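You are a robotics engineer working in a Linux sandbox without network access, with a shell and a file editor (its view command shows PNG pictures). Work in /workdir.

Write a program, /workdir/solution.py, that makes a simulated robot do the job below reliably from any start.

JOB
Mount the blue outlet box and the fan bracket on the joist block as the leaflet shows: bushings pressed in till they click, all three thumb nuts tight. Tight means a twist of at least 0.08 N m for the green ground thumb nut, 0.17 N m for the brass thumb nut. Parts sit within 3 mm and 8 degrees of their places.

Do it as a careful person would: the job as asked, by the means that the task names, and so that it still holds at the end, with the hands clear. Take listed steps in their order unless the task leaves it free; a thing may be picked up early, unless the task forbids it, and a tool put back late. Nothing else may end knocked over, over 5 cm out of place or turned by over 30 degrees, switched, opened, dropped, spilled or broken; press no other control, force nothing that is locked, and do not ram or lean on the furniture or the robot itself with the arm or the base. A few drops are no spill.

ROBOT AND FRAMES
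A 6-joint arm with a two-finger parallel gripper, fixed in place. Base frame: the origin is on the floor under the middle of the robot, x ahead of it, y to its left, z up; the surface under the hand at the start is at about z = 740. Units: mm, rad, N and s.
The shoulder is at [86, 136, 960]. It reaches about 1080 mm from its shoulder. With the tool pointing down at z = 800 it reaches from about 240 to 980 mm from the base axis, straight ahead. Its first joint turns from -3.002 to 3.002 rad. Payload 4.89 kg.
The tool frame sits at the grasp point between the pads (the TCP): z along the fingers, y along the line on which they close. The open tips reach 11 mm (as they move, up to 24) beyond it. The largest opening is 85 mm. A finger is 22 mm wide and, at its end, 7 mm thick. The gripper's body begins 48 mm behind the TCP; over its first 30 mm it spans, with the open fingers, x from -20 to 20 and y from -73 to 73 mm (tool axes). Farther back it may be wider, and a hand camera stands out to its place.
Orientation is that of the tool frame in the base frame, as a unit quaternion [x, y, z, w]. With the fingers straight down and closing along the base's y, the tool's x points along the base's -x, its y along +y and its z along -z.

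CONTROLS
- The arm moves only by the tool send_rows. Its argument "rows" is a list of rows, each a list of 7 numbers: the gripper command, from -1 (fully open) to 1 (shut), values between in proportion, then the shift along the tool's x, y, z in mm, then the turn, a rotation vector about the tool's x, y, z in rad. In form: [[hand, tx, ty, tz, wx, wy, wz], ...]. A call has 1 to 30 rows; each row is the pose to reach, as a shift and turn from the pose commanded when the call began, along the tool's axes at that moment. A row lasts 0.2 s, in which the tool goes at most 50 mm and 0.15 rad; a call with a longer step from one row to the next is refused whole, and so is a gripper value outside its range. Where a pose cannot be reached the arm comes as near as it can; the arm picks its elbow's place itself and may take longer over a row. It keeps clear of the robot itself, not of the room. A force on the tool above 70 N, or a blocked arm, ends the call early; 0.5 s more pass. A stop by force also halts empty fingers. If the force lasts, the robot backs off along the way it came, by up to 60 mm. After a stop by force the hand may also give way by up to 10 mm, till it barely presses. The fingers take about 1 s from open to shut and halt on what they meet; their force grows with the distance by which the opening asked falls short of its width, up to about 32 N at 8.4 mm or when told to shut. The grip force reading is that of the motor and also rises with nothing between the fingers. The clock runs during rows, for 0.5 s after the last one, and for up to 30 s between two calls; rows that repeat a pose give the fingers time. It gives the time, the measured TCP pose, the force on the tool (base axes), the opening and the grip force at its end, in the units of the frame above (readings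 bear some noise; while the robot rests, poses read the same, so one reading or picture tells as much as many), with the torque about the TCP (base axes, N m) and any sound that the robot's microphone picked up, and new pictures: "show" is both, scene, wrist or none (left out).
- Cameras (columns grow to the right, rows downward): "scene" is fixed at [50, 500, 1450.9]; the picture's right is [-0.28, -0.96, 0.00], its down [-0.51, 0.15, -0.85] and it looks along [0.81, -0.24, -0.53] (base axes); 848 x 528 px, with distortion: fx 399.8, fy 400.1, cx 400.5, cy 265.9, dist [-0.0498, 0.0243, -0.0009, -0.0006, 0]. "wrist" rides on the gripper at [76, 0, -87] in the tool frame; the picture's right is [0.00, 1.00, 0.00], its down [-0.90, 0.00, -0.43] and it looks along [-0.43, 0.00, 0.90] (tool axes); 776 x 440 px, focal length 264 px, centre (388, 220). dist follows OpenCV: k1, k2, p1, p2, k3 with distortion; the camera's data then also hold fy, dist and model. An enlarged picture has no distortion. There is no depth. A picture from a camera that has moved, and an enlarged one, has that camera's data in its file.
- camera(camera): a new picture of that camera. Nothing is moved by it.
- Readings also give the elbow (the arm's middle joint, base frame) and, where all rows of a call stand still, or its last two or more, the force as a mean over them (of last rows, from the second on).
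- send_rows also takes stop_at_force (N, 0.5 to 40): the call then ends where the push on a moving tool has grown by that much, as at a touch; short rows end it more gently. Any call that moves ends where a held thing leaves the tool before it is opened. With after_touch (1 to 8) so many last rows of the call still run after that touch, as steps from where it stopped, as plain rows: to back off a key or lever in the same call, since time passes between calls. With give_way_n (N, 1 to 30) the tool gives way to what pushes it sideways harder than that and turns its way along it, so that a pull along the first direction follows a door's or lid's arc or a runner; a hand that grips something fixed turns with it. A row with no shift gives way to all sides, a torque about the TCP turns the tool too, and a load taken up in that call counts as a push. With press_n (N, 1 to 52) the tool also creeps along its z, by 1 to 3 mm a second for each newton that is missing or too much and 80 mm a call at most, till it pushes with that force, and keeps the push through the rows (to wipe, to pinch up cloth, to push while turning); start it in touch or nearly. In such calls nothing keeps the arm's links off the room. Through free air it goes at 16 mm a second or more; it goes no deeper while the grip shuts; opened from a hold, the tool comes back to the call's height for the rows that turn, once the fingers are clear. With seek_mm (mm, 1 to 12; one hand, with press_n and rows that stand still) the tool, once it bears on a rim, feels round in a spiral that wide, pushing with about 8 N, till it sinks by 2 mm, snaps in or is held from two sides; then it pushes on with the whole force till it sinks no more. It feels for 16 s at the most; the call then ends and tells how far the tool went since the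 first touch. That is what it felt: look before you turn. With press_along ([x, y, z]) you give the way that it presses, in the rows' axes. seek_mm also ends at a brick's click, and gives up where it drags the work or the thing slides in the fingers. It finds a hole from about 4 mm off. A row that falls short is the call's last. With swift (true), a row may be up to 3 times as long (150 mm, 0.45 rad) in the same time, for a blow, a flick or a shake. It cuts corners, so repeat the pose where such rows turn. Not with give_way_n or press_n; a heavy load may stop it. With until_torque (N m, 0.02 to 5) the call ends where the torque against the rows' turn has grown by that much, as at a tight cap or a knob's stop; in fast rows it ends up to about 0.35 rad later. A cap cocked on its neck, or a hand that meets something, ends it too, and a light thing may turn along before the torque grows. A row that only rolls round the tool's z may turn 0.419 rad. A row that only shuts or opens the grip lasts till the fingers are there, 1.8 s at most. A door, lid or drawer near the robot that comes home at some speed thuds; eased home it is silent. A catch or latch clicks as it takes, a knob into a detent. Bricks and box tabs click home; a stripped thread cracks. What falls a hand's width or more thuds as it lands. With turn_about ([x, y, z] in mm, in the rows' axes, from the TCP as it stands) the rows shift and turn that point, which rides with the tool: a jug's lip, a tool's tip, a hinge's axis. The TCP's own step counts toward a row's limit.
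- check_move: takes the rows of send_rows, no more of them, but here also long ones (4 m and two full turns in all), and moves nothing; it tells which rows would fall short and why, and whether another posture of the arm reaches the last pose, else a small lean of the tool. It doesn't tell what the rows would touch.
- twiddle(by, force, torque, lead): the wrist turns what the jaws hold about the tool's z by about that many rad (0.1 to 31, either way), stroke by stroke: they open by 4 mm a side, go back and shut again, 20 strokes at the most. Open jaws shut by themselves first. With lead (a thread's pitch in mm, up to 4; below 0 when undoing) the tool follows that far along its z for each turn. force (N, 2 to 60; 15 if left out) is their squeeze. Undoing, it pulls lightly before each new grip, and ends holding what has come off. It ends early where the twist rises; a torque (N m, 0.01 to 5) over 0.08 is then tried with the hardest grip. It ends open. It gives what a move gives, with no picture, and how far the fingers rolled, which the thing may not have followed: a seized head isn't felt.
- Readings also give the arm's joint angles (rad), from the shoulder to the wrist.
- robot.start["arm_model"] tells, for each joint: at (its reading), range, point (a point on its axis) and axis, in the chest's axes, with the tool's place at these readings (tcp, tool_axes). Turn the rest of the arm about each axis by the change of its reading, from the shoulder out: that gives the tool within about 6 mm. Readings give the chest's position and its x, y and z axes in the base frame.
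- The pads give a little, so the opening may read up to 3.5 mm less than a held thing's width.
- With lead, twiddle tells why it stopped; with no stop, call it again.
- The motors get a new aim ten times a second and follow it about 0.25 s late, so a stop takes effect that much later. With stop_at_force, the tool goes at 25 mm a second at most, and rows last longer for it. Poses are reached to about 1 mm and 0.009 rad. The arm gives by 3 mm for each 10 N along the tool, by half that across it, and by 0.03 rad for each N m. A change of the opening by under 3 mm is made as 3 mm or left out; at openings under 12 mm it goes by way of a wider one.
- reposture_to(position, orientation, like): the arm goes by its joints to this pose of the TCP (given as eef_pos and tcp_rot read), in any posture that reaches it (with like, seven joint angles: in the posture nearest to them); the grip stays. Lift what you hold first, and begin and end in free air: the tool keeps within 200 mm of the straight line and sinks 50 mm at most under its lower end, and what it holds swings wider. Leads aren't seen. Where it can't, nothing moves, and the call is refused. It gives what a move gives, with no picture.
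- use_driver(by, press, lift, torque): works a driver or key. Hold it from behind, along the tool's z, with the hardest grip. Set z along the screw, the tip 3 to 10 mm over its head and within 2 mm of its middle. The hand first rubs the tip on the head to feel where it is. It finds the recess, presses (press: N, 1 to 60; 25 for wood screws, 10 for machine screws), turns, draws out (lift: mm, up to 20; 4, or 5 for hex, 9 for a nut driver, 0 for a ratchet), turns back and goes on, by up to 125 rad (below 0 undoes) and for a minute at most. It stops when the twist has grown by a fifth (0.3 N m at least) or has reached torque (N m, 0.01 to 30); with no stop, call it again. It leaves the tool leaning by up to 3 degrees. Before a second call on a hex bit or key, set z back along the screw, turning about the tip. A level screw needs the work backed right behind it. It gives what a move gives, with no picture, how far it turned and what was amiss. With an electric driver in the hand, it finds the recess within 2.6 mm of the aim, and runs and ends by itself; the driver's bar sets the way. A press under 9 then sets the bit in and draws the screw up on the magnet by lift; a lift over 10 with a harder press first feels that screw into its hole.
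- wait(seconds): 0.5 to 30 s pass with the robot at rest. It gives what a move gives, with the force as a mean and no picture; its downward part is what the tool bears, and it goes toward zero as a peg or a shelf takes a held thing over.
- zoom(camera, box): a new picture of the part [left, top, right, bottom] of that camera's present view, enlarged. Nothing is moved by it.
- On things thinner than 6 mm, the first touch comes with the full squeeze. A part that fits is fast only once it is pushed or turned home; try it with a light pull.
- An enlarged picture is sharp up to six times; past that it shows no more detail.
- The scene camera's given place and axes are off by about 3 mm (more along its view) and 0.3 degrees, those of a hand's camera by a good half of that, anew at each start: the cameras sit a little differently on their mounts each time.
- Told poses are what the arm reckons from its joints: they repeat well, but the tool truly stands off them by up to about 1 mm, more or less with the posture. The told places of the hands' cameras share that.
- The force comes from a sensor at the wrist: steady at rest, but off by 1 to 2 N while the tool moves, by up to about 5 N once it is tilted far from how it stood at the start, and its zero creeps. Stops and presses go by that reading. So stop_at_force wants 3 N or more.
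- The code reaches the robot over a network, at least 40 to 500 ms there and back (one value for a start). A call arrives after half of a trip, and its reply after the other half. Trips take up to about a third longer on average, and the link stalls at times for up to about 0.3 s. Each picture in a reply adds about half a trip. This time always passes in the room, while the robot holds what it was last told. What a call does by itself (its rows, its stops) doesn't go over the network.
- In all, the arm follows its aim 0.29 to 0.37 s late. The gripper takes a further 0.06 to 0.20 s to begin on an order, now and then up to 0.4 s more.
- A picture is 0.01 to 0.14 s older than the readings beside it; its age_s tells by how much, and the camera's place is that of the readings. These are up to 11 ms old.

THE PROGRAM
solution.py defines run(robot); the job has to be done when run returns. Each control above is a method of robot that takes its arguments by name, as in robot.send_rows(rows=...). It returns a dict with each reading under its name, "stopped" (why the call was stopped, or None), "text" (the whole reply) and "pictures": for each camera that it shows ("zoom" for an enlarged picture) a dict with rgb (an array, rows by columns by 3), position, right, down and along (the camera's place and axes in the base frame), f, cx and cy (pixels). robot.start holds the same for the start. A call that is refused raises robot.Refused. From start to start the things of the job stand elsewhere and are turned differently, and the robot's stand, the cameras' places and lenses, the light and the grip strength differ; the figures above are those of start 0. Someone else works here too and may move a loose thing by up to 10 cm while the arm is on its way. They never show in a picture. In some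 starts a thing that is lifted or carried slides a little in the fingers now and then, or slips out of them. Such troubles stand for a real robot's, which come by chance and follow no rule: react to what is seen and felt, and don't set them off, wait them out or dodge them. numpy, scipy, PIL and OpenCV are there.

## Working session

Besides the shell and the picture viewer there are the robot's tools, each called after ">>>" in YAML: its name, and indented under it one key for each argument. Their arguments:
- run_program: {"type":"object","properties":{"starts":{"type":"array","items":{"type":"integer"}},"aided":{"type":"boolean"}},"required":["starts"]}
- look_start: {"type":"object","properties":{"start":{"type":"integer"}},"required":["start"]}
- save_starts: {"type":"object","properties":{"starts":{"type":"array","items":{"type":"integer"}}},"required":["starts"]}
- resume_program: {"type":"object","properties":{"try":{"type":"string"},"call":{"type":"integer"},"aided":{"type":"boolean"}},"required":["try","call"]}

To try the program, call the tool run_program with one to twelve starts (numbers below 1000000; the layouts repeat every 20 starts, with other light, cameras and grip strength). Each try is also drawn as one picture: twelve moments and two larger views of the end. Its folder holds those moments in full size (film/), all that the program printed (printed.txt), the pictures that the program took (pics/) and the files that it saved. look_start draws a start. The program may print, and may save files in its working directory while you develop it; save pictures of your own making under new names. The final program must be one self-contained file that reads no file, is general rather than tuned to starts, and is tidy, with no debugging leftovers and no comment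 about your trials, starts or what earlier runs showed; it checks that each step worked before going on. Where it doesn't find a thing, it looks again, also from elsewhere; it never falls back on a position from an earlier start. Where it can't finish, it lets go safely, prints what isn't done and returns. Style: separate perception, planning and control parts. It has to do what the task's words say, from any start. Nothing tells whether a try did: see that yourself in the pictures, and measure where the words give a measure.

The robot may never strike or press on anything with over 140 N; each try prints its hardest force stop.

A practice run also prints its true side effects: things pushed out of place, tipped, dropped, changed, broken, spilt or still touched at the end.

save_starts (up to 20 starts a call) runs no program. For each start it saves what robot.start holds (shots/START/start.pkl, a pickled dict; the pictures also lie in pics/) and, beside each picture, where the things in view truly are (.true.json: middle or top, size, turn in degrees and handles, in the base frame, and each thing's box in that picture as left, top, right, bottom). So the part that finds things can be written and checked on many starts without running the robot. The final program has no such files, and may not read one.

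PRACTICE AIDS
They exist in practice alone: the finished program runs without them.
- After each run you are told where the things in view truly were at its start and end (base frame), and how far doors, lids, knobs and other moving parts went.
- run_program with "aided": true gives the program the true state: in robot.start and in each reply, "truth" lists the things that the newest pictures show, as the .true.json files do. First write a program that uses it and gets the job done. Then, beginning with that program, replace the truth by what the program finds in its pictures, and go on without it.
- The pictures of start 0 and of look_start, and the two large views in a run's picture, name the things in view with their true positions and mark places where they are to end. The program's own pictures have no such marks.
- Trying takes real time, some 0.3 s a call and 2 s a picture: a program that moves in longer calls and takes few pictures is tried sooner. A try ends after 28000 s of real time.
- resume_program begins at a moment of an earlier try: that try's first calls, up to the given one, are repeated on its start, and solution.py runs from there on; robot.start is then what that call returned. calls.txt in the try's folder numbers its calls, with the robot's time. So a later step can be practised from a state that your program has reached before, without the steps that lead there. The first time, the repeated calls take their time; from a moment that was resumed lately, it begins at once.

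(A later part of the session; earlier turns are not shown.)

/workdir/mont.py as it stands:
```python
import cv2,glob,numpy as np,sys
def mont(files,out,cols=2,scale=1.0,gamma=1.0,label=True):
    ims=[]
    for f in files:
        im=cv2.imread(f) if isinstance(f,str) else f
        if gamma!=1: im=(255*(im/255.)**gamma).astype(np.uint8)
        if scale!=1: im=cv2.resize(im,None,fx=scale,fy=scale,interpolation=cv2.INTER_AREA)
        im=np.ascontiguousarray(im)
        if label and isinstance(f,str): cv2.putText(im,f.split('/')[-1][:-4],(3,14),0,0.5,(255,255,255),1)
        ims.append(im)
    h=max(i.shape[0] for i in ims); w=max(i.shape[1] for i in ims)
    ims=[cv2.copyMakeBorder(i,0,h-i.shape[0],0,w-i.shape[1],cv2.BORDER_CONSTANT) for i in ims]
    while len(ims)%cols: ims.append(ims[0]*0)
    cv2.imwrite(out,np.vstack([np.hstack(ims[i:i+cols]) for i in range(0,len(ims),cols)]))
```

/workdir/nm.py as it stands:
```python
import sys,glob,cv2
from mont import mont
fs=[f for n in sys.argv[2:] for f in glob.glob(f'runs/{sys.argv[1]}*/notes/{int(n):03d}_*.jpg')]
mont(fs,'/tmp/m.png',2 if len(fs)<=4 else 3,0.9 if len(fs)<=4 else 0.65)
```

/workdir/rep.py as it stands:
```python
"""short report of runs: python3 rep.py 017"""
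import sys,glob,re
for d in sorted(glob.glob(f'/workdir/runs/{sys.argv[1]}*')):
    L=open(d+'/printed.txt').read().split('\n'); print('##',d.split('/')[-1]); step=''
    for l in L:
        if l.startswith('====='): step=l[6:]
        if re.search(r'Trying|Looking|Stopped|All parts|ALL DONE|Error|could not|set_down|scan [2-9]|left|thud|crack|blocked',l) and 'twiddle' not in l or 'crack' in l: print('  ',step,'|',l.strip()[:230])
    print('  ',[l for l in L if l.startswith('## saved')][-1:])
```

>>> run_program:
  starts: [104,105,109,111]

```text
start 104: the program ran to its end; ended at 886 s after 407 calls; force stops 0; side effects: none; picture: runs/025_start104/film.png
truly, at the start (base frame, mm): blue outlet box middle [703.0, 64.0, 768.0], turned 92.0 degrees; steel spacer middle [482.0, -270.0, 747.0], turned -93.0 degrees; rubber isolator middle [735.0, -95.0, 753.0], turned -173.0 degrees; wide washer middle [628.0, -420.0, 759.0], turned -90.0 degrees; steel spacer middle [568.0, 106.0, 767.0], turned -151.0 degrees; rubber isolator middle [702.0, -312.0, 753.0], turned -36.0 degrees; wide washer middle [568.0, -420.0, 759.0], turned -90.0 degrees; ball seat bracket middle [701.0, -425.0, 774.0], turned -90.0 degrees; green ground thumb nut middle [595.0, 187.0, 749.0], turned 177.0 degrees; cable bushing middle [764.0, 237.0, 749.0], turned 119.0 degrees; brass thumb nut middle [628.0, -485.0, 756.0], turned 90.0 degrees; cable bushing middle [533.0, 206.0, 749.0], turned 27.0 degrees; brass thumb nut middle [568.0, -485.0, 756.0], turned 90.0 degrees; joist block middle [598.0, -190.0, 803.0], turned -90.0 degrees; grey kit board middle [623.0, -190.0, 751.0], turned -90.0 degrees; outlet box leaflet middle [907.0, -209.0, 873.0], turned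 -93.0 degrees
truly, at the end (base frame, mm): blue outlet box middle [602.0, -191.0, 768.0], turned -48.0 degrees; steel spacer middle [476.0, -268.0, 747.0], turned -89.0 degrees; rubber isolator middle [772.0, -11.0, 744.0], turned 134.0 degrees; wide washer middle [620.0, -385.0, 759.0], turned -89.0 degrees; steel spacer middle [555.0, 141.0, 767.0], turned -151.0 degrees; rubber isolator middle [693.0, -276.0, 753.0], turned -36.0 degrees; wide washer middle [560.0, -386.0, 759.0], turned -89.0 degrees; ball seat bracket middle [693.0, -389.0, 774.0], turned -89.0 degrees; green ground thumb nut middle [602.0, -191.0, 768.0], turned 67.0 degrees; cable bushing middle [764.0, 237.0, 749.0], turned 119.0 degrees; brass thumb nut middle [620.0, -450.0, 756.0], turned 91.0 degrees; cable bushing middle [532.0, 218.0, 749.0], turned 19.0 degrees; brass thumb nut middle [560.0, -450.0, 756.0], turned 91.0 degrees; blue plug middle [654.0, -708.0, 746.0], turned 179.0 degrees; green plug middle [690.0, -708.0, 746.0], turned 179.0 degrees; red plug middle [726.0, -708.0, 746.0], turned 179.0 degrees
ingers rolled: 2.967 | strokes: 2 | stopped: the grip shut on nothing
   [246] twiddle {'by': 15, 'force': 15, 'torque': 0.125, 'lead': 0.2} 0 p [597.9, -189.3, 831.8] F [0.2, -0.3, 1.0] T [0.01, 0.03, 0.01] o 0.0 31.5 mean force: [0.11, -0.23, 0.72] | fingers rolled: 0.0 | strokes: 0 | stopped: the jaws are shut, and hold nothing
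Trying again: the green ground thumb nut is not tight.
  check [48, 49] [ 0.96 -0.82  1.14] T3.3 Y0.3 sup 0.05 in block [ 0.77 -0.84  8.47]
  inspect [50, 51] green ground thumb nut [ 582.6 -190.4  809.8] [ 585.32 -185.46  804.9 ] T48.8 Y-120.7 sure 0.03 hover 0.9 guesses [49, 48]
  scan 2 ([np.float64(0.21235200247554076)], [np.float64(-0.15635418583627825)], np.float64(0.0)) {}
  scan 3 ([np.float64(0.21235200247554076)], [np.float64(-0.15635418583627825)], np.float64(1.3962634015954636)) {}
  scan 4 ([np.float64(0.21235200247554076)], [np.float64(-0.15635418583627825)], np.float64(-0.8726646259971648)) {}
  scan 5 () {'rows': (-220, -60, 120), 'columns': (-450, -150, 150, 450), 'aside': -0.8726646259971648}
  cand green ground thumb nut [ 689. -706.  750.] T90 0.34
  inspect [52, 53] green ground thumb nut [ 698.4 -703.8  752.3] [ 705.88 -704.09  753.15] T96.4 Y-0.4 sure 0.05 hover 1.7 guesses [0, 90]
  cand green ground thumb nut [ 686. -708.  750.] T90 0.32
  inspect [54, 55] green ground thumb nut [ 698.3 -705.3  752.5] [ 705.79 -705.56  753.41] T97.0 Y-1.6 sure 0.05 hover 1.8 guesses [0, 90]
  scan 6 () {'rows': (-220, -60, 120), 'columns': (-450, -150, 150, 450), 'aside': 0.8726646259971648}
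  scan 7 () {'rows': (-220, -60, 120), 'columns': (-450, -150, 150, 450), 'aside': 0.0}
  cand green ground thumb nut [ 690. -876.  750.] T90 0.46
  inspect [56, 57] green ground thumb nut [ 693.8 -877.2  748.2] [ 693.17 -876.31  755.62] T172.1 Y0.1 sure 0.02 hover -0.6 guesses [180, 0]
  cand green ground thumb nut [ 691. -855.  748.] T0 0.34
  inspect [58, 59] green ground thumb nut [ 677.3 -875.7  749.4] [ 669.9  -876.01  750.2 ] T96.1 Y-174.1 sure 0.00 hover -1.2 guesses [90, 90]
  cand green ground thumb nut [ 689. -781.  748.] T0 0.30
  inspect [60, 61] green ground thumb nut [ 694.9 -803.8  747.3] [ 696.44 -803.59  739.96] T12.0 Y-0.1 sure 0.00 hover -1.7 guesses [0, 90]
Stopped: the green ground thumb nut is nowhere to be seen. Not mounted: green ground thumb nut, cable bushing, cable bushing, steel spacer, steel spacer, rubber isolator, rubber isolator, fan bracket, wide washer, wide washer, brass thumb nut, brass thumb nut.

start 105: the program ran to its end; ended at 1774 s after 525 calls; force stops 0; side effects: none; picture: runs/025_start105/film.png
truly, at the start (base frame, mm): blue outlet box middle [618.0, 22.0, 768.0], turned -90.0 degrees; steel spacer middle [583.0, 193.0, 747.0], turned -179.0 degrees; rubber isolator middle [494.0, -562.0, 750.0], turned 2.0 degrees; wide washer middle [578.0, -420.0, 759.0], turned -90.0 degrees; steel spacer middle [673.0, 243.0, 758.0], turned 132.0 degrees; rubber isolator middle [357.0, -365.0, 744.0], turned 53.0 degrees; wide washer middle [518.0, -420.0, 759.0], turned -90.0 degrees; ball seat bracket middle [651.0, -425.0, 774.0], turned -90.0 degrees; green ground thumb nut middle [360.0, 9.0, 748.0], turned 138.0 degrees; cable bushing middle [685.0, 130.0, 758.0], turned 75.0 degrees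; brass thumb nut middle [578.0, -485.0, 756.0], turned 90.0 degrees; cable bushing middle [498.0, 63.0, 758.0], turned -140.0 degrees; brass thumb nut middle [518.0, -485.0, 756.0], turned 90.0 degrees; teal t-shirt middle [430.0, 480.0, 762.0], its own corners (two of the hem, then the upper outer ends) [[379.0, 457.0, 743.0], [434.0, 486.0, 742.0], [462.0, 418.0, 741.0], [386.0, 595.0, 741.0]], the middle of its top edge [475.0, 515.0, 742.0], 22% lying open
truly, at the end (base frame, mm): blue outlet box middle [548.0, -191.0, 814.0], turned -90.0 degrees; steel spacer middle [590.0, -233.0, 816.0], turned 61.0 degrees; rubber isolator middle [506.0, -148.0, 838.0], turned -172.0 degrees; wide washer middle [590.0, -231.0, 847.0], turned -64.0 degrees; steel spacer middle [506.0, -149.0, 816.0], turned 70.0 degrees; wide washer middle [506.0, -149.0, 847.0], turned -62.0 degrees; ball seat bracket middle [548.0, -190.0, 868.0], turned -45.0 degrees; green ground thumb nut middle [548.0, -191.0, 810.0], turned 127.0 degrees; cable bushing middle [520.0, -219.0, 801.0], turned 104.0 degrees; brass thumb nut middle [590.0, -232.0, 855.0], turned 104.0 degrees; cable bushing middle [576.0, -163.0, 801.0], turned -90.0 degrees; brass thumb nut middle [506.0, -148.0, 855.0], turned 89.0 degrees; joist block middle [548.0, -190.0, 803.0], turned -90.0 degrees; grey kit board middle [573.0, -190.0, 751.0], turned -90.0 degrees; outlet box leaflet middle [835.0, -209.0, 873.0], turned -84.0 degrees
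mean force: [-0.05, -0.01, 0.23] | fingers rolled: 12.008 | strokes: 5
   [475] twiddle {'by': 15, 'force': 15, 'torque': 0.23, 'lead': 0.25} 0 p [589.6, -232.1, 877.5] F [0.1, 0.1, 0.3] T [0.01, 0.05, 0.0] o 36.0 0.1 mean force: [0.08, -0.03, -0.11] | fingers rolled: 14.992 | strokes: 6
   [478] twiddle {'by': 15, 'force': 15, 'torque': 0.23, 'lead': 0.25} 0 p [589.6, -232.1, 878.4] F [0.3, 0.6, 0.4] T [-0.06, 0.08, -0.01] o 35.7 0.0 mean force: [0.18, 0.42, 0.21] | fingers rolled: 10.786 | strokes: 6 | stopped: the twist at the wrist rose to the torque asked for
  check [120, 121] [ 0.47  0.25 -0.13] T0.8 Y1.2 sup 0.68 in block [ 42.14 -41.78  52.87]
## saved step11 at call 485, pics 151, t=1534.8
===== 12 brass thumb nut real 2108s
  inspect [122, 123] brass thumb nut [ 517.8 -485.   756.2] [ 517.77 -484.99  748.7 ] T0.0 Y-0.0 sure 0.75 hover 0.2 guesses [0, 0]
  grasp lean 0 tilt 0 facing -38 open 35.8 at [ 517.77 -484.99  778.12]
  held 124 [ 0.69 -0.   29.16] was [ 0.57  0.   29.2 ] rot [ 0.04 -0.09  0.  ] sup 0.60 free [ 0.69  0.01 29.11] [ 0.13 -0.24 -0.95] open 24.1
  held 125 [ 0.75  0.   29.01] was [ 0.69 -0.   29.16] rot [-0.09 -0.19  0.  ] sup 0.54 free [ 1.3  -0.04 28.25] [-0.21 -0.16 -3.46] open 24.1
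  drift 126 [-0.29 -0.15 -0.  ] sup 0.79
  height 15.09 lateral [ 0.21 -0.23]
   [503] send_rows {'stop_at_force': 6} 12 p [506.3, -148.3, 883.4] F [0.4, 1.2, 1.0] T [-0.11, 0.07, 0.01] o 24.1 37.1 stopped in row 8: the force on the tool changed by as much as was asked; the commanded pose now lies on the ro
  height 6.89 lateral [0.11 0.17]
   [504] twiddle {'by': 12, 'force': 15, 'torque': 0.23, 'lead': 1.0} 0 p [505.7, -148.1, 881.1] F [0.0, 0.4, 0.6] T [-0.03, 0.03, 0.0] o 35.7 0.0 mean force: [0.21, 0.66, 0.48] | fingers rolled: 12.008 | strokes: 5
   [512] twiddle {'by': 15, 'force': 15, 'torque': 0.23, 'lead': 0.25} 0 p [506.3, -148.3, 878.5] F [0.1, 1.1, 0.3] T [-0.12, 0.05, 0.01] o 35.7 0.0 mean force: [0.13, 1.01, 0.23] | fingers rolled: 14.992 | strokes: 6
   [516] twiddle {'by': 15, 'force': 15, 'torque': 0.23, 'lead': 0.25} 0 p [505.2, -147.9, 878.6] F [0.7, 0.8, 0.1] T [-0.08, 0.13, 0.0] o 36.0 0.1 mean force: [0.61, 0.96, 0.06] | fingers rolled: 10.996 | strokes: 6 | stopped: the twist at the wrist rose to the torque asked for
  check [127, 128] [0.47 0.35 0.06] T1.2 Y2.5 sup 0.59 in block [-41.74  42.07  53.06]
## saved step12 at call 523, pics 158, t=1768.2
All parts are mounted; the bushings have clicked and the nuts are tight.

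start 109: the program ran to its end; ended at 1715 s after 565 calls; force stops 0; side effects: none; picture: runs/025_start109/film.png
truly, at the start (base frame, mm): blue outlet box middle [841.0, -174.0, 768.0], turned -135.0 degrees; steel spacer middle [1013.0, -71.0, 758.0], turned -113.0 degrees; rubber isolator middle [380.0, -616.0, 744.0], turned 145.0 degrees; wide washer middle [501.0, -458.0, 759.0], turned -135.0 degrees; steel spacer middle [580.0, -164.0, 747.0], turned 48.0 degrees; rubber isolator middle [460.0, -207.0, 744.0], turned -25.0 degrees; wide washer middle [458.0, -416.0, 759.0], turned -135.0 degrees; ball seat bracket middle [326.0, -302.0, 765.0], turned -127.0 degrees; green ground thumb nut middle [856.0, -283.0, 748.0], turned -136.0 degrees; cable bushing middle [701.0, -98.0, 758.0], turned 34.0 degrees; brass thumb nut middle [455.0, -504.0, 756.0], turned 45.0 degrees; cable bushing middle [1007.0, 16.0, 749.0], turned -56.0 degrees; brass thumb nut middle [412.0, -462.0, 756.0], turned 45.0 degrees; joist block middle [642.0, -274.0, 803.0], turned -135.0 degrees; grey kit board middle [660.0, -292.0, 751.0], turned -135.0 degrees
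truly, at the end (base frame, mm): blue outlet box middle [642.0, -275.0, 814.0], turned -134.0 degrees; steel spacer middle [643.0, -216.0, 816.0], turned -130.0 degrees; wide washer middle [642.0, -335.0, 847.0], turned -165.0 degrees; wide washer middle [642.0, -216.0, 847.0], turned -164.0 degrees; ball seat bracket middle [642.0, -275.0, 868.0], turned -90.0 degrees; green ground thumb nut middle [642.0, -275.0, 810.0], turned -138.0 degrees; brass thumb nut middle [642.0, -335.0, 855.0], turned 30.0 degrees; cable bushing middle [603.0, -276.0, 801.0], turned 125.0 degrees; brass thumb nut middle [642.0, -216.0, 855.0], turned 19.0 degrees; joist block middle [642.0, -276.0, 803.0], turned -135.0 degrees; grey kit board middle [660.0, -292.0, 751.0], turned -135.0 degrees; outlet box leaflet middle [826.0, -516.0, 873.0], turned -140.0 degrees
n force: [0.52, 0.39, 0.18] | fingers rolled: 12.008 | strokes: 6
   [514] twiddle {'by': 15, 'force': 15, 'torque': 0.23, 'lead': 0.25} 0 p [641.5, -334.2, 878.3] F [0.2, -0.1, 0.0] T [0.02, 0.04, -0.02] o 35.3 0.0 mean force: [0.57, 0.13, -0.01] | fingers rolled: 14.992 | strokes: 7
   [517] twiddle {'by': 15, 'force': 15, 'torque': 0.23, 'lead': 0.25} 0 p [642.3, -334.3, 878.3] F [0.3, -0.2, 0.2] T [0.03, 0.05, -0.02] o 34.8 0.0 mean force: [0.51, 0.05, -0.06] | fingers rolled: 10.943 | strokes: 6 | stopped: the twist at the wrist rose to the torque asked for
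  check [129, 130] [ 1.4   0.25 -0.67] T2.1 Y0.2 sup 0.53 in block [ 43.42 -42.12  52.33]
## saved step11 at call 524, pics 164, t=1481.7
===== 12 brass thumb nut real 2086s
  inspect [131, 132] brass thumb nut [ 411.9 -461.4  756.9] [ 411.89 -461.44  749.43] T0.0 Y-0.0 sure 0.75 hover 0.3 guesses [0, 0]
  grasp lean 0 tilt 0 facing -41 open 35.8 at [ 411.89 -461.44  778.85]
  held 133 [-0.36 -0.04 29.2 ] was [-0.13 -0.   29.27] rot [ 0.04 -0.06 -0.  ] sup 0.49 free [-0.13 -0.05 28.9 ] [ 0.12 -0.03  2.33] open 24.0
  held 134 [-0.35 -0.07 29.09] was [-0.36 -0.04 29.2 ] rot [-0.06 -0.02 -0.  ] sup 0.54 free [ 0.29 -0.17 28.38] [-0.51  0.54 -4.56] open 24.0
  drift 135 [-0.02 -0.66 -0.  ] sup 0.74
  height 14.75 lateral [-0.56  0.29]
   [542] send_rows {'stop_at_force': 6} 12 p [641.7, -215.1, 883.9] F [0.8, 0.0, 0.8] T [-0.01, 0.09, 0.0] o 24.0 26.4 stopped in row 8: the force on the tool changed by as much as was asked; the commanded pose now lies on the ro
  height 6.65 lateral [-0.36  0.29]
   [543] twiddle {'by': 12, 'force': 15, 'torque': 0.23, 'lead': 1.0} 0 p [641.9, -215.6, 882.0] F [0.6, 0.3, 0.8] T [-0.02, 0.07, -0.01] o 35.5 0.1 mean force: [0.43, 0.8, 0.78] | fingers rolled: 12.008 | strokes: 6
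   [553] twiddle {'by': 15, 'force': 15, 'torque': 0.23, 'lead': 0.25} 0 p [641.7, -216.0, 878.6] F [0.9, 1.6, 0.4] T [0.02, 0.09, 0.0] o 35.3 0.1 mean force: [0.62, 1.26, 0.4] | fingers rolled: 14.992 | strokes: 6
   [556] twiddle {'by': 15, 'force': 15, 'torque': 0.23, 'lead': 0.25} 0 p [642.1, -216.3, 879.0] F [0.1, -0.2, 0.7] T [0.03, 0.01, 0.0] o 35.5 0.0 mean force: [0.4, -0.21, 0.68] | fingers rolled: 10.681 | strokes: 6 | stopped: the twist at the wrist rose to the torque asked for
  check [136, 137] [ 0.87 -0.26 -0.33] T1.3 Y4.6 sup 0.53 in block [-40.68  41.26  52.67]
## saved step12 at call 563, pics 171, t=1710.5
All parts are mounted; the bushings have clicked and the nuts are tight.

start 111: the program ran to its end; ended at 1603 s after 496 calls; force stops 0; side effects: none; picture: runs/025_start111/film.png
truly, at the start (base frame, mm): blue outlet box middle [315.0, 629.0, 768.0], turned -45.0 degrees; steel spacer middle [143.0, 601.0, 767.0], turned -151.0 degrees; rubber isolator middle [470.0, 594.0, 749.0], turned 156.0 degrees; wide washer middle [600.0, 288.0, 759.0], turned -45.0 degrees; steel spacer middle [164.0, 469.0, 758.0], turned 85.0 degrees; rubber isolator middle [644.0, 169.0, 753.0], turned 25.0 degrees; wide washer middle [557.0, 246.0, 759.0], turned -45.0 degrees; ball seat bracket middle [655.0, 337.0, 774.0], turned -45.0 degrees; green ground thumb nut middle [177.0, 559.0, 756.0], turned -135.0 degrees; cable bushing middle [178.0, 684.0, 758.0], turned 65.0 degrees; brass thumb nut middle [646.0, 243.0, 756.0], turned 135.0 degrees; cable bushing middle [331.0, 797.0, 749.0], turned -112.0 degrees; brass thumb nut middle [603.0, 200.0, 756.0], turned 135.0 degrees; joist block middle [416.0, 430.0, 803.0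], turned -45.0 degrees; grey kit board middle [433.0, 448.0, 751.0], turned -45.0 degrees
truly, at the end (base frame, mm): blue outlet box middle [417.0, 430.0, 814.0], turned -44.0 degrees; steel spacer middle [358.0, 430.0, 816.0], turned -161.0 degrees; rubber isolator middle [356.0, 430.0, 838.0], turned 153.0 degrees; wide washer middle [476.0, 431.0, 847.0], turned -40.0 degrees; steel spacer middle [476.0, 431.0, 816.0], turned 54.0 degrees; wide washer middle [356.0, 430.0, 847.0], turned -42.0 degrees; ball seat bracket middle [417.0, 431.0, 868.0], turned 0.0 degrees; green ground thumb nut middle [417.0, 430.0, 810.0], turned -167.0 degrees; cable bushing middle [417.0, 391.0, 801.0], turned 85.0 degrees; brass thumb nut middle [475.0, 431.0, 855.0], turned 128.0 degrees; cable bushing middle [416.0, 470.0, 801.0], turned -95.0 degrees; brass thumb nut middle [357.0, 431.0, 855.0], turned 145.0 degrees; joist block middle [416.0, 431.0, 803.0], turned -45.0 degrees; grey kit board middle [434.0, 448.0, 751.0], turned -45.0 degrees; outlet box leaflet middle [636.0, 664.0, 873.0], turned -43.0 degrees
.8 0.1 mean force: [0.41, -0.38, 0.19] | fingers rolled: 12.008 | strokes: 5
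   [443] twiddle {'by': 15, 'force': 15, 'torque': 0.23, 'lead': 0.25} 0 p [475.5, 430.4, 878.3] F [0.3, 0.1, 0.1] T [0.0, 0.02, -0.01] o 34.8 0.1 mean force: [0.49, -0.16, -0.49] | fingers rolled: 14.992 | strokes: 6
   [447] twiddle {'by': 15, 'force': 15, 'torque': 0.23, 'lead': 0.25} 0 p [475.6, 430.4, 878.8] F [0.4, -0.1, 0.1] T [0.01, 0.05, 0.0] o 34.3 0.0 mean force: [0.47, -0.15, 0.25] | fingers rolled: 10.838 | strokes: 6 | stopped: the twist at the wrist rose to the torque asked for
  check [114, 115] [ 0.56  0.42 -0.41] T1.3 Y-0.8 sup 0.61 in block [ 43.34 -41.2   52.59]
## saved step11 at call 454, pics 143, t=1368.5
===== 12 brass thumb nut real 2007s
  inspect [116, 117] brass thumb nut [603.3 200.1 756.3] [603.31 200.13 748.77] T0.0 Y0.1 sure 0.67 hover -0.0 guesses [0, 0]
  grasp lean 0 tilt 0 facing 14 open 35.8 at [603.31 200.13 778.19]
  held 118 [ 0.25  0.1  29.39] was [ 0.17 -0.   29.63] rot [-0.13 -0.21 -0.  ] sup 0.50 free [ 0.72  0.13 28.66] [-0.03 -0.4   0.4 ] open 24.0
  held 119 [ 0.33  0.11 29.2 ] was [ 0.25  0.1  29.39] rot [ 0.03 -0.13  0.  ] sup 0.50 free [ 0.93  0.12 28.38] [ 0.05  0.03 -3.24] open 24.0
  drift 120 [0.21 0.4  0.  ] sup 0.80
  height 15.01 lateral [-0.32 -0.12]
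   [475] send_rows {'stop_at_force': 6} 12 p [357.2, 430.9, 883.2] F [0.4, -0.2, 0.0] T [0.04, 0.06, 0.0] o 23.5 34.4 stopped in row 8: the force on the tool changed by as much as was asked; the commanded pose now lies on the ro
  height 6.31 lateral [0.18 0.48]
   [476] twiddle {'by': 12, 'force': 15, 'torque': 0.23, 'lead': 1.0} 0 p [356.6, 430.6, 882.1] F [0.2, -0.3, -0.2] T [0.04, 0.02, -0.02] o 35.5 0.2 mean force: [0.33, -0.38, -0.31] | fingers rolled: 12.008 | strokes: 5
   [484] twiddle {'by': 15, 'force': 15, 'torque': 0.23, 'lead': 0.25} 0 p [356.3, 430.5, 877.7] F [0.6, -0.7, -0.2] T [0.09, 0.06, 0.0] o 35.3 0.0 mean force: [0.48, -0.61, -0.15] | fingers rolled: 14.992 | strokes: 6
   [487] twiddle {'by': 15, 'force': 15, 'torque': 0.23, 'lead': 0.25} 0 p [356.4, 430.5, 878.0] F [0.2, -1.2, -0.2] T [0.17, 0.01, -0.01] o 34.3 0.0 mean force: [0.13, -1.15, -0.05] | fingers rolled: 10.559 | strokes: 6 | stopped: the twist at the wrist rose to the torque asked for
  check [121, 122] [0.38 0.15 0.33] T1.7 Y-4.0 sup 0.51 in block [-41.19  42.28  53.33]
## saved step12 at call 494, pics 150, t=1598.0
All parts are mounted; the bushings have clicked and the nuts are tight.
```

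View /workdir/runs/025_start104/film.png

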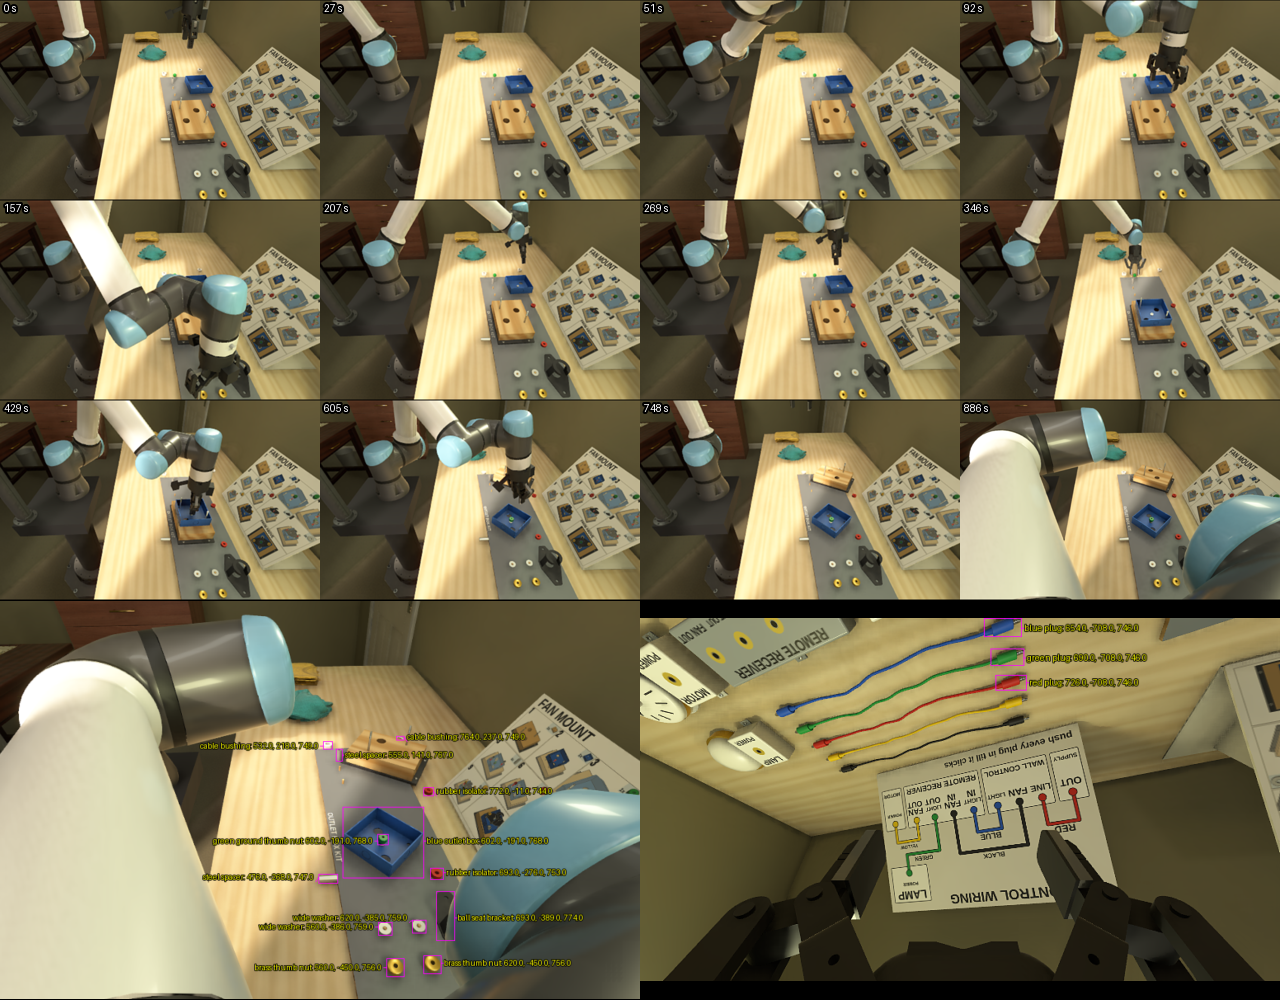

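```bash
cd /workdir; cut -c1-260 runs/025_start104/printed.txt | head -90; python3 rep.py 025
```

```text
  scan 1 () {}
  calib [-0.61  1.51  0.82  0.58 -0.16  2.39] [ 597.81 -189.36  795.16] T0.0 Y-0.1 [0.9  0.89 0.83 0.91 0.91 0.92 0.91]
  cand blue outlet box [701.  65. 769.] T1 0.80
  inspect [1, 2] blue outlet box [702.6  64.5 768.2] [702.62  64.53 749.48] T0.0 Y2.3 sure 0.83 hover 0.3 guesses [0, 1]
  cand fan bracket [ 701. -424.  775.] T0 0.77
  inspect [3, 4] fan bracket [ 700.9 -424.   774.9] [ 700.86 -424.03  749.87] T0.0 Y-90.1 sure 0.69 hover 0.7 guesses [0, 0]
  cand green ground thumb nut [594. 187. 750.] T90 0.62
  inspect [5, 6] green ground thumb nut [594.9 187.6 750.1] [594.38 180.15 750.07] T89.9 Y-3.0 sure 0.64 hover 0.1 guesses [90, 90]
  cand brass thumb nut [ 568. -484.  757.] T0 0.80
  inspect [7, 8] brass thumb nut [ 568.1 -484.3  757.3] [ 568.09 -484.29  749.81] T0.0 Y1.1 sure 0.75 hover 0.7 guesses [0, 0]
  cand brass thumb nut [ 628. -484.  757.] T0 0.79
  inspect [9, 10] brass thumb nut [ 628.4 -484.3  756.9] [ 628.35 -484.34  749.43] T0.0 Y-2.6 sure 0.71 hover 0.3 guesses [0, 0]
  cand rubber isolator [ 701. -311.  754.] T0 0.81
  inspect [11, 12] rubber isolator [ 702.3 -311.2  754. ] [ 702.26 -311.16  749.49] T0.0 Y-3.2 sure 0.93 hover 0.3 guesses [0, 0]
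  cand rubber isolator [735. -94. 754.] T0 0.80
  inspect [13, 14] rubber isolator [735.  -94.2 753.7] [735.01 -94.17 749.21] T0.0 Y-0.8 sure 0.92 hover 0.1 guesses [0, 0]
  cand cable bushing [532. 206. 749.] T0 0.79
  inspect [15, 16] cable bushing [532.8 206.3 749.1] [532.82 206.33 740.11] T0.0 Y-5.2 sure 0.60 hover -0.1 guesses [0, 0]
  cand cable bushing [763. 237. 749.] T0 0.80
  inspect [17, 18] cable bushing [763.2 237.5 749.3] [763.18 237.46 740.31] T0.0 Y5.3 sure 0.71 hover 0.2 guesses [0, 0]
  cand steel spacer [567. 107. 767.] T0 0.87
  inspect [19, 20] steel spacer [567.7 106.7 767.4] [567.67 106.69 749.37] T0.0 Y-3.2 sure 0.85 hover 0.2 guesses [0, 0]
  cand steel spacer [ 481. -269.  747.] T90 0.55
  inspect [21, 22] steel spacer [ 481.6 -269.   747.1] [ 463.59 -267.97  747.05] T89.6 Y-71.6 sure 0.82 hover -0.1 guesses [90, 90]
  cand wide washer [ 568. -419.  759.] T0 1.00
  inspect [23, 24] wide washer [ 568.1 -419.3  759.5] [ 568.14 -419.31  758.52] T0.0 Y-0.0 sure 0.88 hover 0.4 guesses [0, 0]
  cand wide washer [ 628. -419.  759.] T0 0.99
  inspect [25, 26] wide washer [ 628.3 -419.5  759.5] [ 628.28 -419.48  758.47] T0.0 Y-0.0 sure 0.88 hover 0.3 guesses [0, 0]
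## saved survey at call 97, pics 53, t=260.9
===== 0 blue outlet box real 316s
  inspect [27, 28] blue outlet box [702.5  64.7 767.9] [702.48  64.71 749.2 ] T0.0 Y2.2 sure 0.83 hover 0.0 guesses [0, 1]
  grasp lean 0 tilt 0 facing 2 open 20.6 at [700.22 122.67 788.93]
  held 29 [ -0.56 -57.58  39.03] was [ -0.58 -58.    39.92] rot [ 0.59 -0.15  0.03] sup 0.87 free [ -0.55 -57.53  38.95] [ 0.66 -0.15  0.04] open 2.9
  held 30 [ -0.52 -57.45  38.9 ] was [ -0.56 -57.58  39.03] rot [0.02 0.06 0.01] sup 0.82 free [ -0.51 -57.44  38.89] [0.03 0.06 0.01] open 2.9
  drift 31 [-0.03 -0.13  0.  ] sup 0.96
  height 68.15 lateral [ 0.05 -0.09]
   [113] send_rows {'stop_at_force': 6} 17 p [597.3, -131.1, 834.9] F [-0.7, -0.3, 1.0] T [0.15, -0.1, 0.02] o 2.9 34.0 stopped in row 17: the force on the tool changed by as much as was asked; the commanded pose now lies on the r
  height 1.65 lateral [0.03 0.41]
  check [32, 33] [0.07 0.38 0.34] T0.3 Y-0.0 sup 0.88 in block [0.04 0.25 0.34]
## saved step0 at call 119, pics 60, t=319.9
===== 1 green ground thumb nut real 379s
  inspect [34, 35] green ground thumb nut [594.9 187.7 749.7] [594.46 180.22 749.75] T90.0 Y174.2 sure 0.63 hover -0.2 guesses [90, 90]
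  grasp lean 54 tilt 36 facing -94 open 31.6 at [595.82 201.68 767.86]
  held 36 [-6.93  0.12 27.25] was [-6.78 -0.   27.24] rot [-0.04 -0.24 -0.  ] sup 0.79 free [-7.2   0.19 27.48] [ 0.22 -0.61 -1.97] open 19.6
  set_down 130
  set down done 134
  inspect [37, 38] green ground thumb nut [689.  131.5 757. ] [689.   131.46 749.45] T0.0 Y9.1 sure 0.88 hover 0.3 guesses [0, 0]
  grasp lean 0 tilt 0 facing 11 open 31.6 at [689.   131.46 778.09]
  held 39 [-0.35  0.08 28.6 ] was [ 0.1   0.   28.45] rot [-0.16  0.35  0.  ] sup 0.73 free [-0.5   0.23 28.87] [0.35 0.54 1.71] open 19.6
  held 40 [ 0.99  0.08 28.85] was [-0.35  0.08 28.6 ] rot [-0.04  0.16 -0.  ] sup 0.63 free [-0.12  0.33 30.46] [ 0.77 -0.06 -2.22] open 19.2
  drift 41 [ 0.01  0.02 -0.  ] sup 0.67
  height 12.15 lateral [-0.31  0.12]
   [149] send_rows {'stop_at_force': 6} 10 p [598.6, -189.9, 837.9] F [0.2, -0.5, 0.7] T [-0.01, 0.04, 0.02] o 19.2 30.6 stopped in row 8: the force on the tool changed by as much as was asked; the commanded pose now lies on the ro
  height 6.54 lateral [ 0.04 -0.24]
  height 8.35 lateral [0.29 0.02]
   [151] send_rows {'stop_at_force': 6} 7 p [598.7, -190.1, 837.9] F [-0.6, 0.1, 0.7] T [-0.02, -0.03, -0.01] o 19.2 30.6 stopped in row 6: the force on the tool changed by as much as was asked; the commanded pose now lies on the ro
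  height 6.55 lateral [ 0.08 -0.43]
  height 8.75 lateral [0.09 0.82]
   [153] send_rows {'stop_at_force': 6} 8 p [598.8, -189.0, 838.0] F [-0.2, 0.1, 1.0] T [-0.01, 0.01, 0.0] o 19.2 29.8 stopped in row 6: the force on the tool changed by as much as was asked; the commanded pose now lies on the ro
  height 6.64 lateral [0.25 0.72]
  height 8.65 lateral [-0.81  0.02]
   [155] send_rows {'stop_at_force': 6} 8 p [597.9, -190.1, 837.7] F [-0.3, -0.1, 0.7] T [0.0, -0.04, 0.0] o 19.2 30.0 stopped in row 6: the force on the tool changed by as much as was asked; the commanded pose now lies on the ro
  height 6.34 lateral [-0.65 -0.38]
  height 8.25 lateral [ 0.2  -1.02]
   [157] send_rows {'stop_at_force': 6} 7 p [599.0, -190.9, 837.8] F [0.2, 0.4, 0.5] T [-0.02, 0.06, 0.01] o 19.2 29.7 stopped in row 5: the force on the tool changed by as much as was asked; the commanded pose now lies on the ro
  height 6.44 lateral [ 0.45 -1.18]
  height 9.35 lateral [1.19 0.07]
   [160] send_rows {'stop_at_force': 6} 8 p [599.9, -190.0, 837.6] F [-3.6, 0.2, 0.7] T [0.09, 0.12, 0.03] o 18.9 28.7 stopped in row 6: the force on the tool changed by as much as was asked; the commanded pose now lies on the ro
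  height 6.24 lateral [ 1.47 -0.29]
  height 7.74 lateral [1.66 1.05]
   [162] send_rows {'stop_at_force': 6} 7 p [600.0, -188.8, 837.7] F [-4.2, 0.2, 1.1] T [0.08, 0.06, 0.02] o 18.9 28.7 stopped in row 5: the force on the tool changed by as much as was asked; the commanded pose now lies on the ro
  height 6.34 lateral [1.61 0.84]
  height 9.94 lateral [-0.57  1.1 ]
   [165] send_rows {'stop_at_force': 6} 8 p [598.2, -188.4, 837.6] F [-0.6, -3.5, 0.6] T [-0.05, 0.01, 0.03] o 18.9 29.2 stopped in row 6: the force on the tool changed by as much as was asked; the commanded pose now lies on the ro
  height 6.24 lateral [-0.36  1.26]
  height 8.64 lateral [-0.79  1.17]
   [167] send_rows {'stop_at_force': 6} 8 p [597.8, -189.3, 837.6] F [0.3, -0.2, 0.6] T [-0.04, -0.01, 0.01] o 18.9 28.6 stopped in row 6: the force on the tool changed by as much as was asked; the commanded pose now lies on the ro
  height 6.24 lateral [-0.75  0.42]
  height 8.85 lateral [-0.8  -1.22]
   [169] send_rows {'stop_at_force': 6} 8 p [598.1, -190.9, 837.6] F [0.5, 0.2, 0.8] T [-0.02, 0.07, 0.01] o 18.9 28.4 stopped in row 6: the force on the tool changed by as much as was asked; the commanded pose now lies on the ro
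  height 6.25 lateral [-0.5  -1.12]
  height 8.85 lateral [ 1.54 -1.11]
   [171] send_rows {'stop_at_force': 6} 8 p [600.0, -191.0, 837.5] F [0.0, -0.3, 0.8] T [0.04, 0.06, 0.01] o 18.9 28.4 stopped in row 6: the force on the tool changed by as much as was asked; the commanded pose now lies on the ro
  height 6.15 lateral [ 1.4  -1.22]
Trying again: the green ground thumb nut does not go onto its place.
  held 42 [ 1.77  0.08 29.09] was [ 0.99  0.08 28.85] rot [-0.12  0.17 -0.  ] sup 0.60 free [ 0.9   0.05 30.5 ] [-0.42  0.27  0.  ] open 18.9
  drift 43 [ 0.  0. -0.] sup 0.04
  height 12.29 lateral [-0.11 -0.22]
   [180] send_rows {'stop_at_force': 6} 10 p [599.7, -190.7, 837.5] F [0.0, -0.3, 0.7] T [-0.03, -0.01, 0.01] o 18.9 28.7 stopped in row 8: the force on the tool changed by as much as was asked; the commanded pose now lies on the ro
  height 5.89 lateral [ 0.58 -0.78]
## 025_start104
   1 green ground thumb nut real 379s | set_down 130
   1 green ground thumb nut real 379s | Trying again: the green ground thumb nut does not go onto its place.
   1 green ground thumb nut real 379s | Trying again: the green ground thumb nut does not go onto its place.
   1 green ground thumb nut real 379s | Trying again: the green ground thumb nut does not go onto its place.
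   1 green ground thumb nut real 379s | set_down 230
   1 green ground thumb nut real 379s | Trying again: the arm did not get where it was sent.
   1 green ground thumb nut real 379s | Trying again: the arm did not get where it was sent.
   1 green ground thumb nut real 379s | Trying again: the green ground thumb nut is not tight.
   1 green ground thumb nut real 379s | scan 2 ([np.float64(0.21235200247554076)], [np.float64(-0.15635418583627825)], np.float64(0.0)) {}
   1 green ground thumb nut real 379s | scan 3 ([np.float64(0.21235200247554076)], [np.float64(-0.15635418583627825)], np.float64(1.3962634015954636)) {}
   1 green ground thumb nut real 379s | scan 4 ([np.float64(0.21235200247554076)], [np.float64(-0.15635418583627825)], np.float64(-0.8726646259971648)) {}
   1 green ground thumb nut real 379s | scan 5 () {'rows': (-220, -60, 120), 'columns': (-450, -150, 150, 450), 'aside': -0.8726646259971648}
   1 green ground thumb nut real 379s | scan 6 () {'rows': (-220, -60, 120), 'columns': (-450, -150, 150, 450), 'aside': 0.8726646259971648}
   1 green ground thumb nut real 379s | scan 7 () {'rows': (-220, -60, 120), 'columns': (-450, -150, 150, 450), 'aside': 0.0}
   1 green ground thumb nut real 379s | Stopped: the green ground thumb nut is nowhere to be seen. Not mounted: green ground thumb nut, cable bushing, cable bushing, steel spacer, steel spacer, rubber isolator, rubber isolator, fan bracket, wide washer, wide washer, bra
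   ['## saved step0 at call 119, pics 60, t=319.9']
## 025_start105
   4 steel spacer real 958s | set_down 245
   7 rubber isolator real 1145s | set_down 331
   7 rubber isolator real 1145s | set_down 347
   12 brass thumb nut real 2108s | All parts are mounted; the bushings have clicked and the nuts are tight.
   ['## saved step12 at call 523, pics 158, t=1768.2']
## 025_start109
   1 green ground thumb nut real 398s | set_down 130
   2 cable bushing real 813s | set_down 186
   4 steel spacer real 999s | set_down 269
   5 steel spacer real 1095s | set_down 313
   11 brass thumb nut real 1424s | Trying again: the brass thumb nut has moved.
   11 brass thumb nut real 1424s | scan 2 ([np.float64(30.229408656339842)], [np.float64(-295.05845403068173)], np.float64(0.0)) {}
   12 brass thumb nut real 2086s | All parts are mounted; the bushings have clicked and the nuts are tight.
   ['## saved step12 at call 563, pics 171, t=1710.5']
## 025_start111
   7 rubber isolator real 1167s | set_down 312
   12 brass thumb nut real 2007s | All parts are mounted; the bushings have clicked and the nuts are tight.
   ['## saved step12 at call 494, pics 150, t=1598.0']
```

```bash
cd /workdir && cut -c1-200 runs/025_start104/printed.txt | sed -n 90,190p | grep -v "^  height" | sed 's/stopped in row.*//' ; python3 nm.py 025_start104 39 40 42 43 44 45 46 47
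```

```text
   [182] send_rows {'stop_at_force': 6} 8 p [599.9, -190.2, 837.6] F [0.1, -0.4, 0.5] T [0.02, 0.08, 0.0] o 18.9 28.6 
   [184] send_rows {'stop_at_force': 6} 8 p [598.9, -189.1, 837.6] F [0.1, 0.1, 0.5] T [-0.04, 0.04, 0.01] o 18.9 28.2 
   [186] send_rows {'stop_at_force': 6} 8 p [598.2, -190.1, 837.6] F [-0.2, -0.1, 0.9] T [0.0, 0.02, 0.0] o 18.9 28.3 
   [188] send_rows {'stop_at_force': 6} 8 p [599.1, -191.0, 837.5] F [0.3, -0.1, 0.0] T [-0.01, 0.05, 0.0] o 18.9 28.9 
   [190] send_rows {'stop_at_force': 6} 8 p [600.2, -190.2, 837.8] F [-0.2, 0.2, -0.6] T [-0.04, 0.11, 0.01] o 18.9 28.6 
   [192] send_rows {'stop_at_force': 6} 7 p [599.4, -189.1, 837.6] F [0.4, -0.2, 0.5] T [0.01, 0.06, 0.0] o 18.9 28.9 
   [194] send_rows {'stop_at_force': 6} 8 p [597.9, -188.8, 837.5] F [0.2, 0.0, 1.0] T [-0.02, 0.05, 0.01] o 18.9 28.5 
   [196] send_rows {'stop_at_force': 6} 8 p [597.3, -190.5, 837.4] F [3.6, -0.4, 0.0] T [-0.06, -0.03, 0.02] o 18.9 28.6 
   [198] send_rows {'stop_at_force': 6} 7 p [597.5, -191.1, 837.4] F [0.2, 3.4, -1.0] T [-0.01, -0.08, 0.01] o 18.9 28.9 
   [201] send_rows {'stop_at_force': 6} 8 p [600.2, -191.4, 838.5] F [0.4, 2.3, -1.4] T [0.18, 0.1, 0.02] o 18.9 28.6 
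Trying again: the green ground thumb nut does not go onto its place.
  held 44 [ 1.72  0.05 29.26] was [ 1.77  0.08 29.09] rot [0.01 0.32 0.  ] sup 0.67 free [ 1.03  0.08 30.51] [-0.05  0.75  0.02] open 18.9
  drift 45 [ 0. -0. -0.] sup 0.03
   [208] send_rows {'stop_at_force': 6} 10 p [599.3, -189.6, 837.4] F [0.1, 0.2, 1.0] T [-0.07, 0.03, 0.01] o 18.9 28.1 
   [210] send_rows {'stop_at_force': 6} 8 p [600.0, -189.8, 837.5] F [0.8, -0.3, 0.3] T [-0.01, 0.11, 0.01] o 18.9 28.5 
   [212] send_rows {'stop_at_force': 6} 8 p [598.9, -188.8, 837.5] F [0.1, -0.2, 0.4] T [-0.01, 0.01, 0.02] o 18.9 28.3 
   [214] send_rows {'stop_at_force': 6} 8 p [597.7, -189.7, 837.7] F [0.1, -0.5, 0.9] T [0.08, 0.01, 0.01] o 18.9 28.8 
   [216] send_rows {'stop_at_force': 6} 8 p [598.6, -190.8, 837.6] F [0.2, 0.0, 0.1] T [-0.02, 0.03, 0.01] o 18.9 28.6 
   [218] send_rows {'stop_at_force': 6} 8 p [600.2, -189.6, 837.8] F [-0.1, 0.2, -1.2] T [-0.03, 0.07, 0.0] o 18.9 28.4 
   [220] send_rows {'stop_at_force': 6} 8 p [600.3, -188.5, 837.4] F [0.2, -0.8, 0.1] T [0.0, 0.01, 0.01] o 18.9 28.4 
   [222] send_rows {'stop_at_force': 6} 8 p [597.9, -188.6, 837.6] F [0.2, -0.4, 0.9] T [-0.03, -0.03, 0.0] o 18.9 28.5 
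   [224] send_rows {'stop_at_force': 6} 8 p [597.4, -189.2, 837.8] F [4.1, -0.5, -1.3] T [0.02, -0.05, 0.02] o 18.9 28.3 
   [226] send_rows {'stop_at_force': 6} 8 p [597.7, -190.9, 837.5] F [0.1, -0.2, 0.9] T [0.0, 0.02, 0.0] o 18.9 28.6 
   [228] send_rows {'stop_at_force': 6} 8 p [599.4, -191.0, 837.3] F [0.2, -0.1, 1.1] T [0.03, 0.04, 0.02] o 18.9 28.2 
Trying again: the green ground thumb nut does not go onto its place.
  set_down 230
Trying again: the arm did not get where it was sent.
Trying again: the arm did not get where it was sent.
  held 46 [ 1.06  0.01 29.25] was [ 1.72  0.05 29.26] rot [ 0.06  0.01 -0.  ] sup 0.16 free [ 1.93 -0.21 27.97] [-0.46  0.14 -0.  ] open 18.5
  drift 47 [0. 0. 0.] sup 0.03
   [239] twiddle {'by': 12, 'force': 15, 'torque': 0.125, 'lead': 0.8} 0 p [599.3, -190.0, 826.6] F [0.0, -0.3, 0.8] T [0.02, 0.01, 0.02] o 0.0 31.6 mean force: [0.18, -0.27, 0.74] | fingers rolled: 2
   [246] twiddle {'by': 15, 'force': 15, 'torque': 0.125, 'lead': 0.2} 0 p [597.9, -189.3, 831.8] F [0.2, -0.3, 1.0] T [0.01, 0.03, 0.01] o 0.0 31.5 mean force: [0.11, -0.23, 0.72] | fingers rolled: 0
Trying again: the green ground thumb nut is not tight.
  check [48, 49] [ 0.96 -0.82  1.14] T3.3 Y0.3 sup 0.05 in block [ 0.77 -0.84  8.47]
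  inspect [50, 51] green ground thumb nut [ 582.6 -190.4  809.8] [ 585.32 -185.46  804.9 ] T48.8 Y-120.7 sure 0.03 hover 0.9 guesses [49, 48]
  scan 2 ([np.float64(0.21235200247554076)], [np.float64(-0.15635418583627825)], np.float64(0.0)) {}
  scan 3 ([np.float64(0.21235200247554076)], [np.float64(-0.15635418583627825)], np.float64(1.3962634015954636)) {}
  scan 4 ([np.float64(0.21235200247554076)], [np.float64(-0.15635418583627825)], np.float64(-0.8726646259971648)) {}
  scan 5 () {'rows': (-220, -60, 120), 'columns': (-450, -150, 150, 450), 'aside': -0.8726646259971648}
  cand green ground thumb nut [ 689. -706.  750.] T90 0.34
  inspect [52, 53] green ground thumb nut [ 698.4 -703.8  752.3] [ 705.88 -704.09  753.15] T96.4 Y-0.4 sure 0.05 hover 1.7 guesses [0, 90]
  cand green ground thumb nut [ 686. -708.  750.] T90 0.32
  inspect [54, 55] green ground thumb nut [ 698.3 -705.3  752.5] [ 705.79 -705.56  753.41] T97.0 Y-1.6 sure 0.05 hover 1.8 guesses [0, 90]
  scan 6 () {'rows': (-220, -60, 120), 'columns': (-450, -150, 150, 450), 'aside': 0.8726646259971648}
  scan 7 () {'rows': (-220, -60, 120), 'columns': (-450, -150, 150, 450), 'aside': 0.0}
  cand green ground thumb nut [ 690. -876.  750.] T90 0.46
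  inspect [56, 57] green ground thumb nut [ 693.8 -877.2  748.2] [ 693.17 -876.31  755.62] T172.1 Y0.1 sure 0.02 hover -0.6 guesses [180, 0]
  cand green ground thumb nut [ 691. -855.  748.] T0 0.34
  inspect [58, 59] green ground thumb nut [ 677.3 -875.7  749.4] [ 669.9  -876.01  750.2 ] T96.1 Y-174.1 sure 0.00 hover -1.2 guesses [90, 90]
  cand green ground thumb nut [ 689. -781.  748.] T0 0.30
  inspect [60, 61] green ground thumb nut [ 694.9 -803.8  747.3] [ 696.44 -803.59  739.96] T12.0 Y-0.1 sure 0.00 hover -1.7 guesses [0, 90]
Stopped: the green ground thumb nut is nowhere to be seen. Not mounted: green ground thumb nut, cable bushing, cable bushing, steel spacer, steel spacer, rubber isolator, rubber isolator, fan bracket,
```

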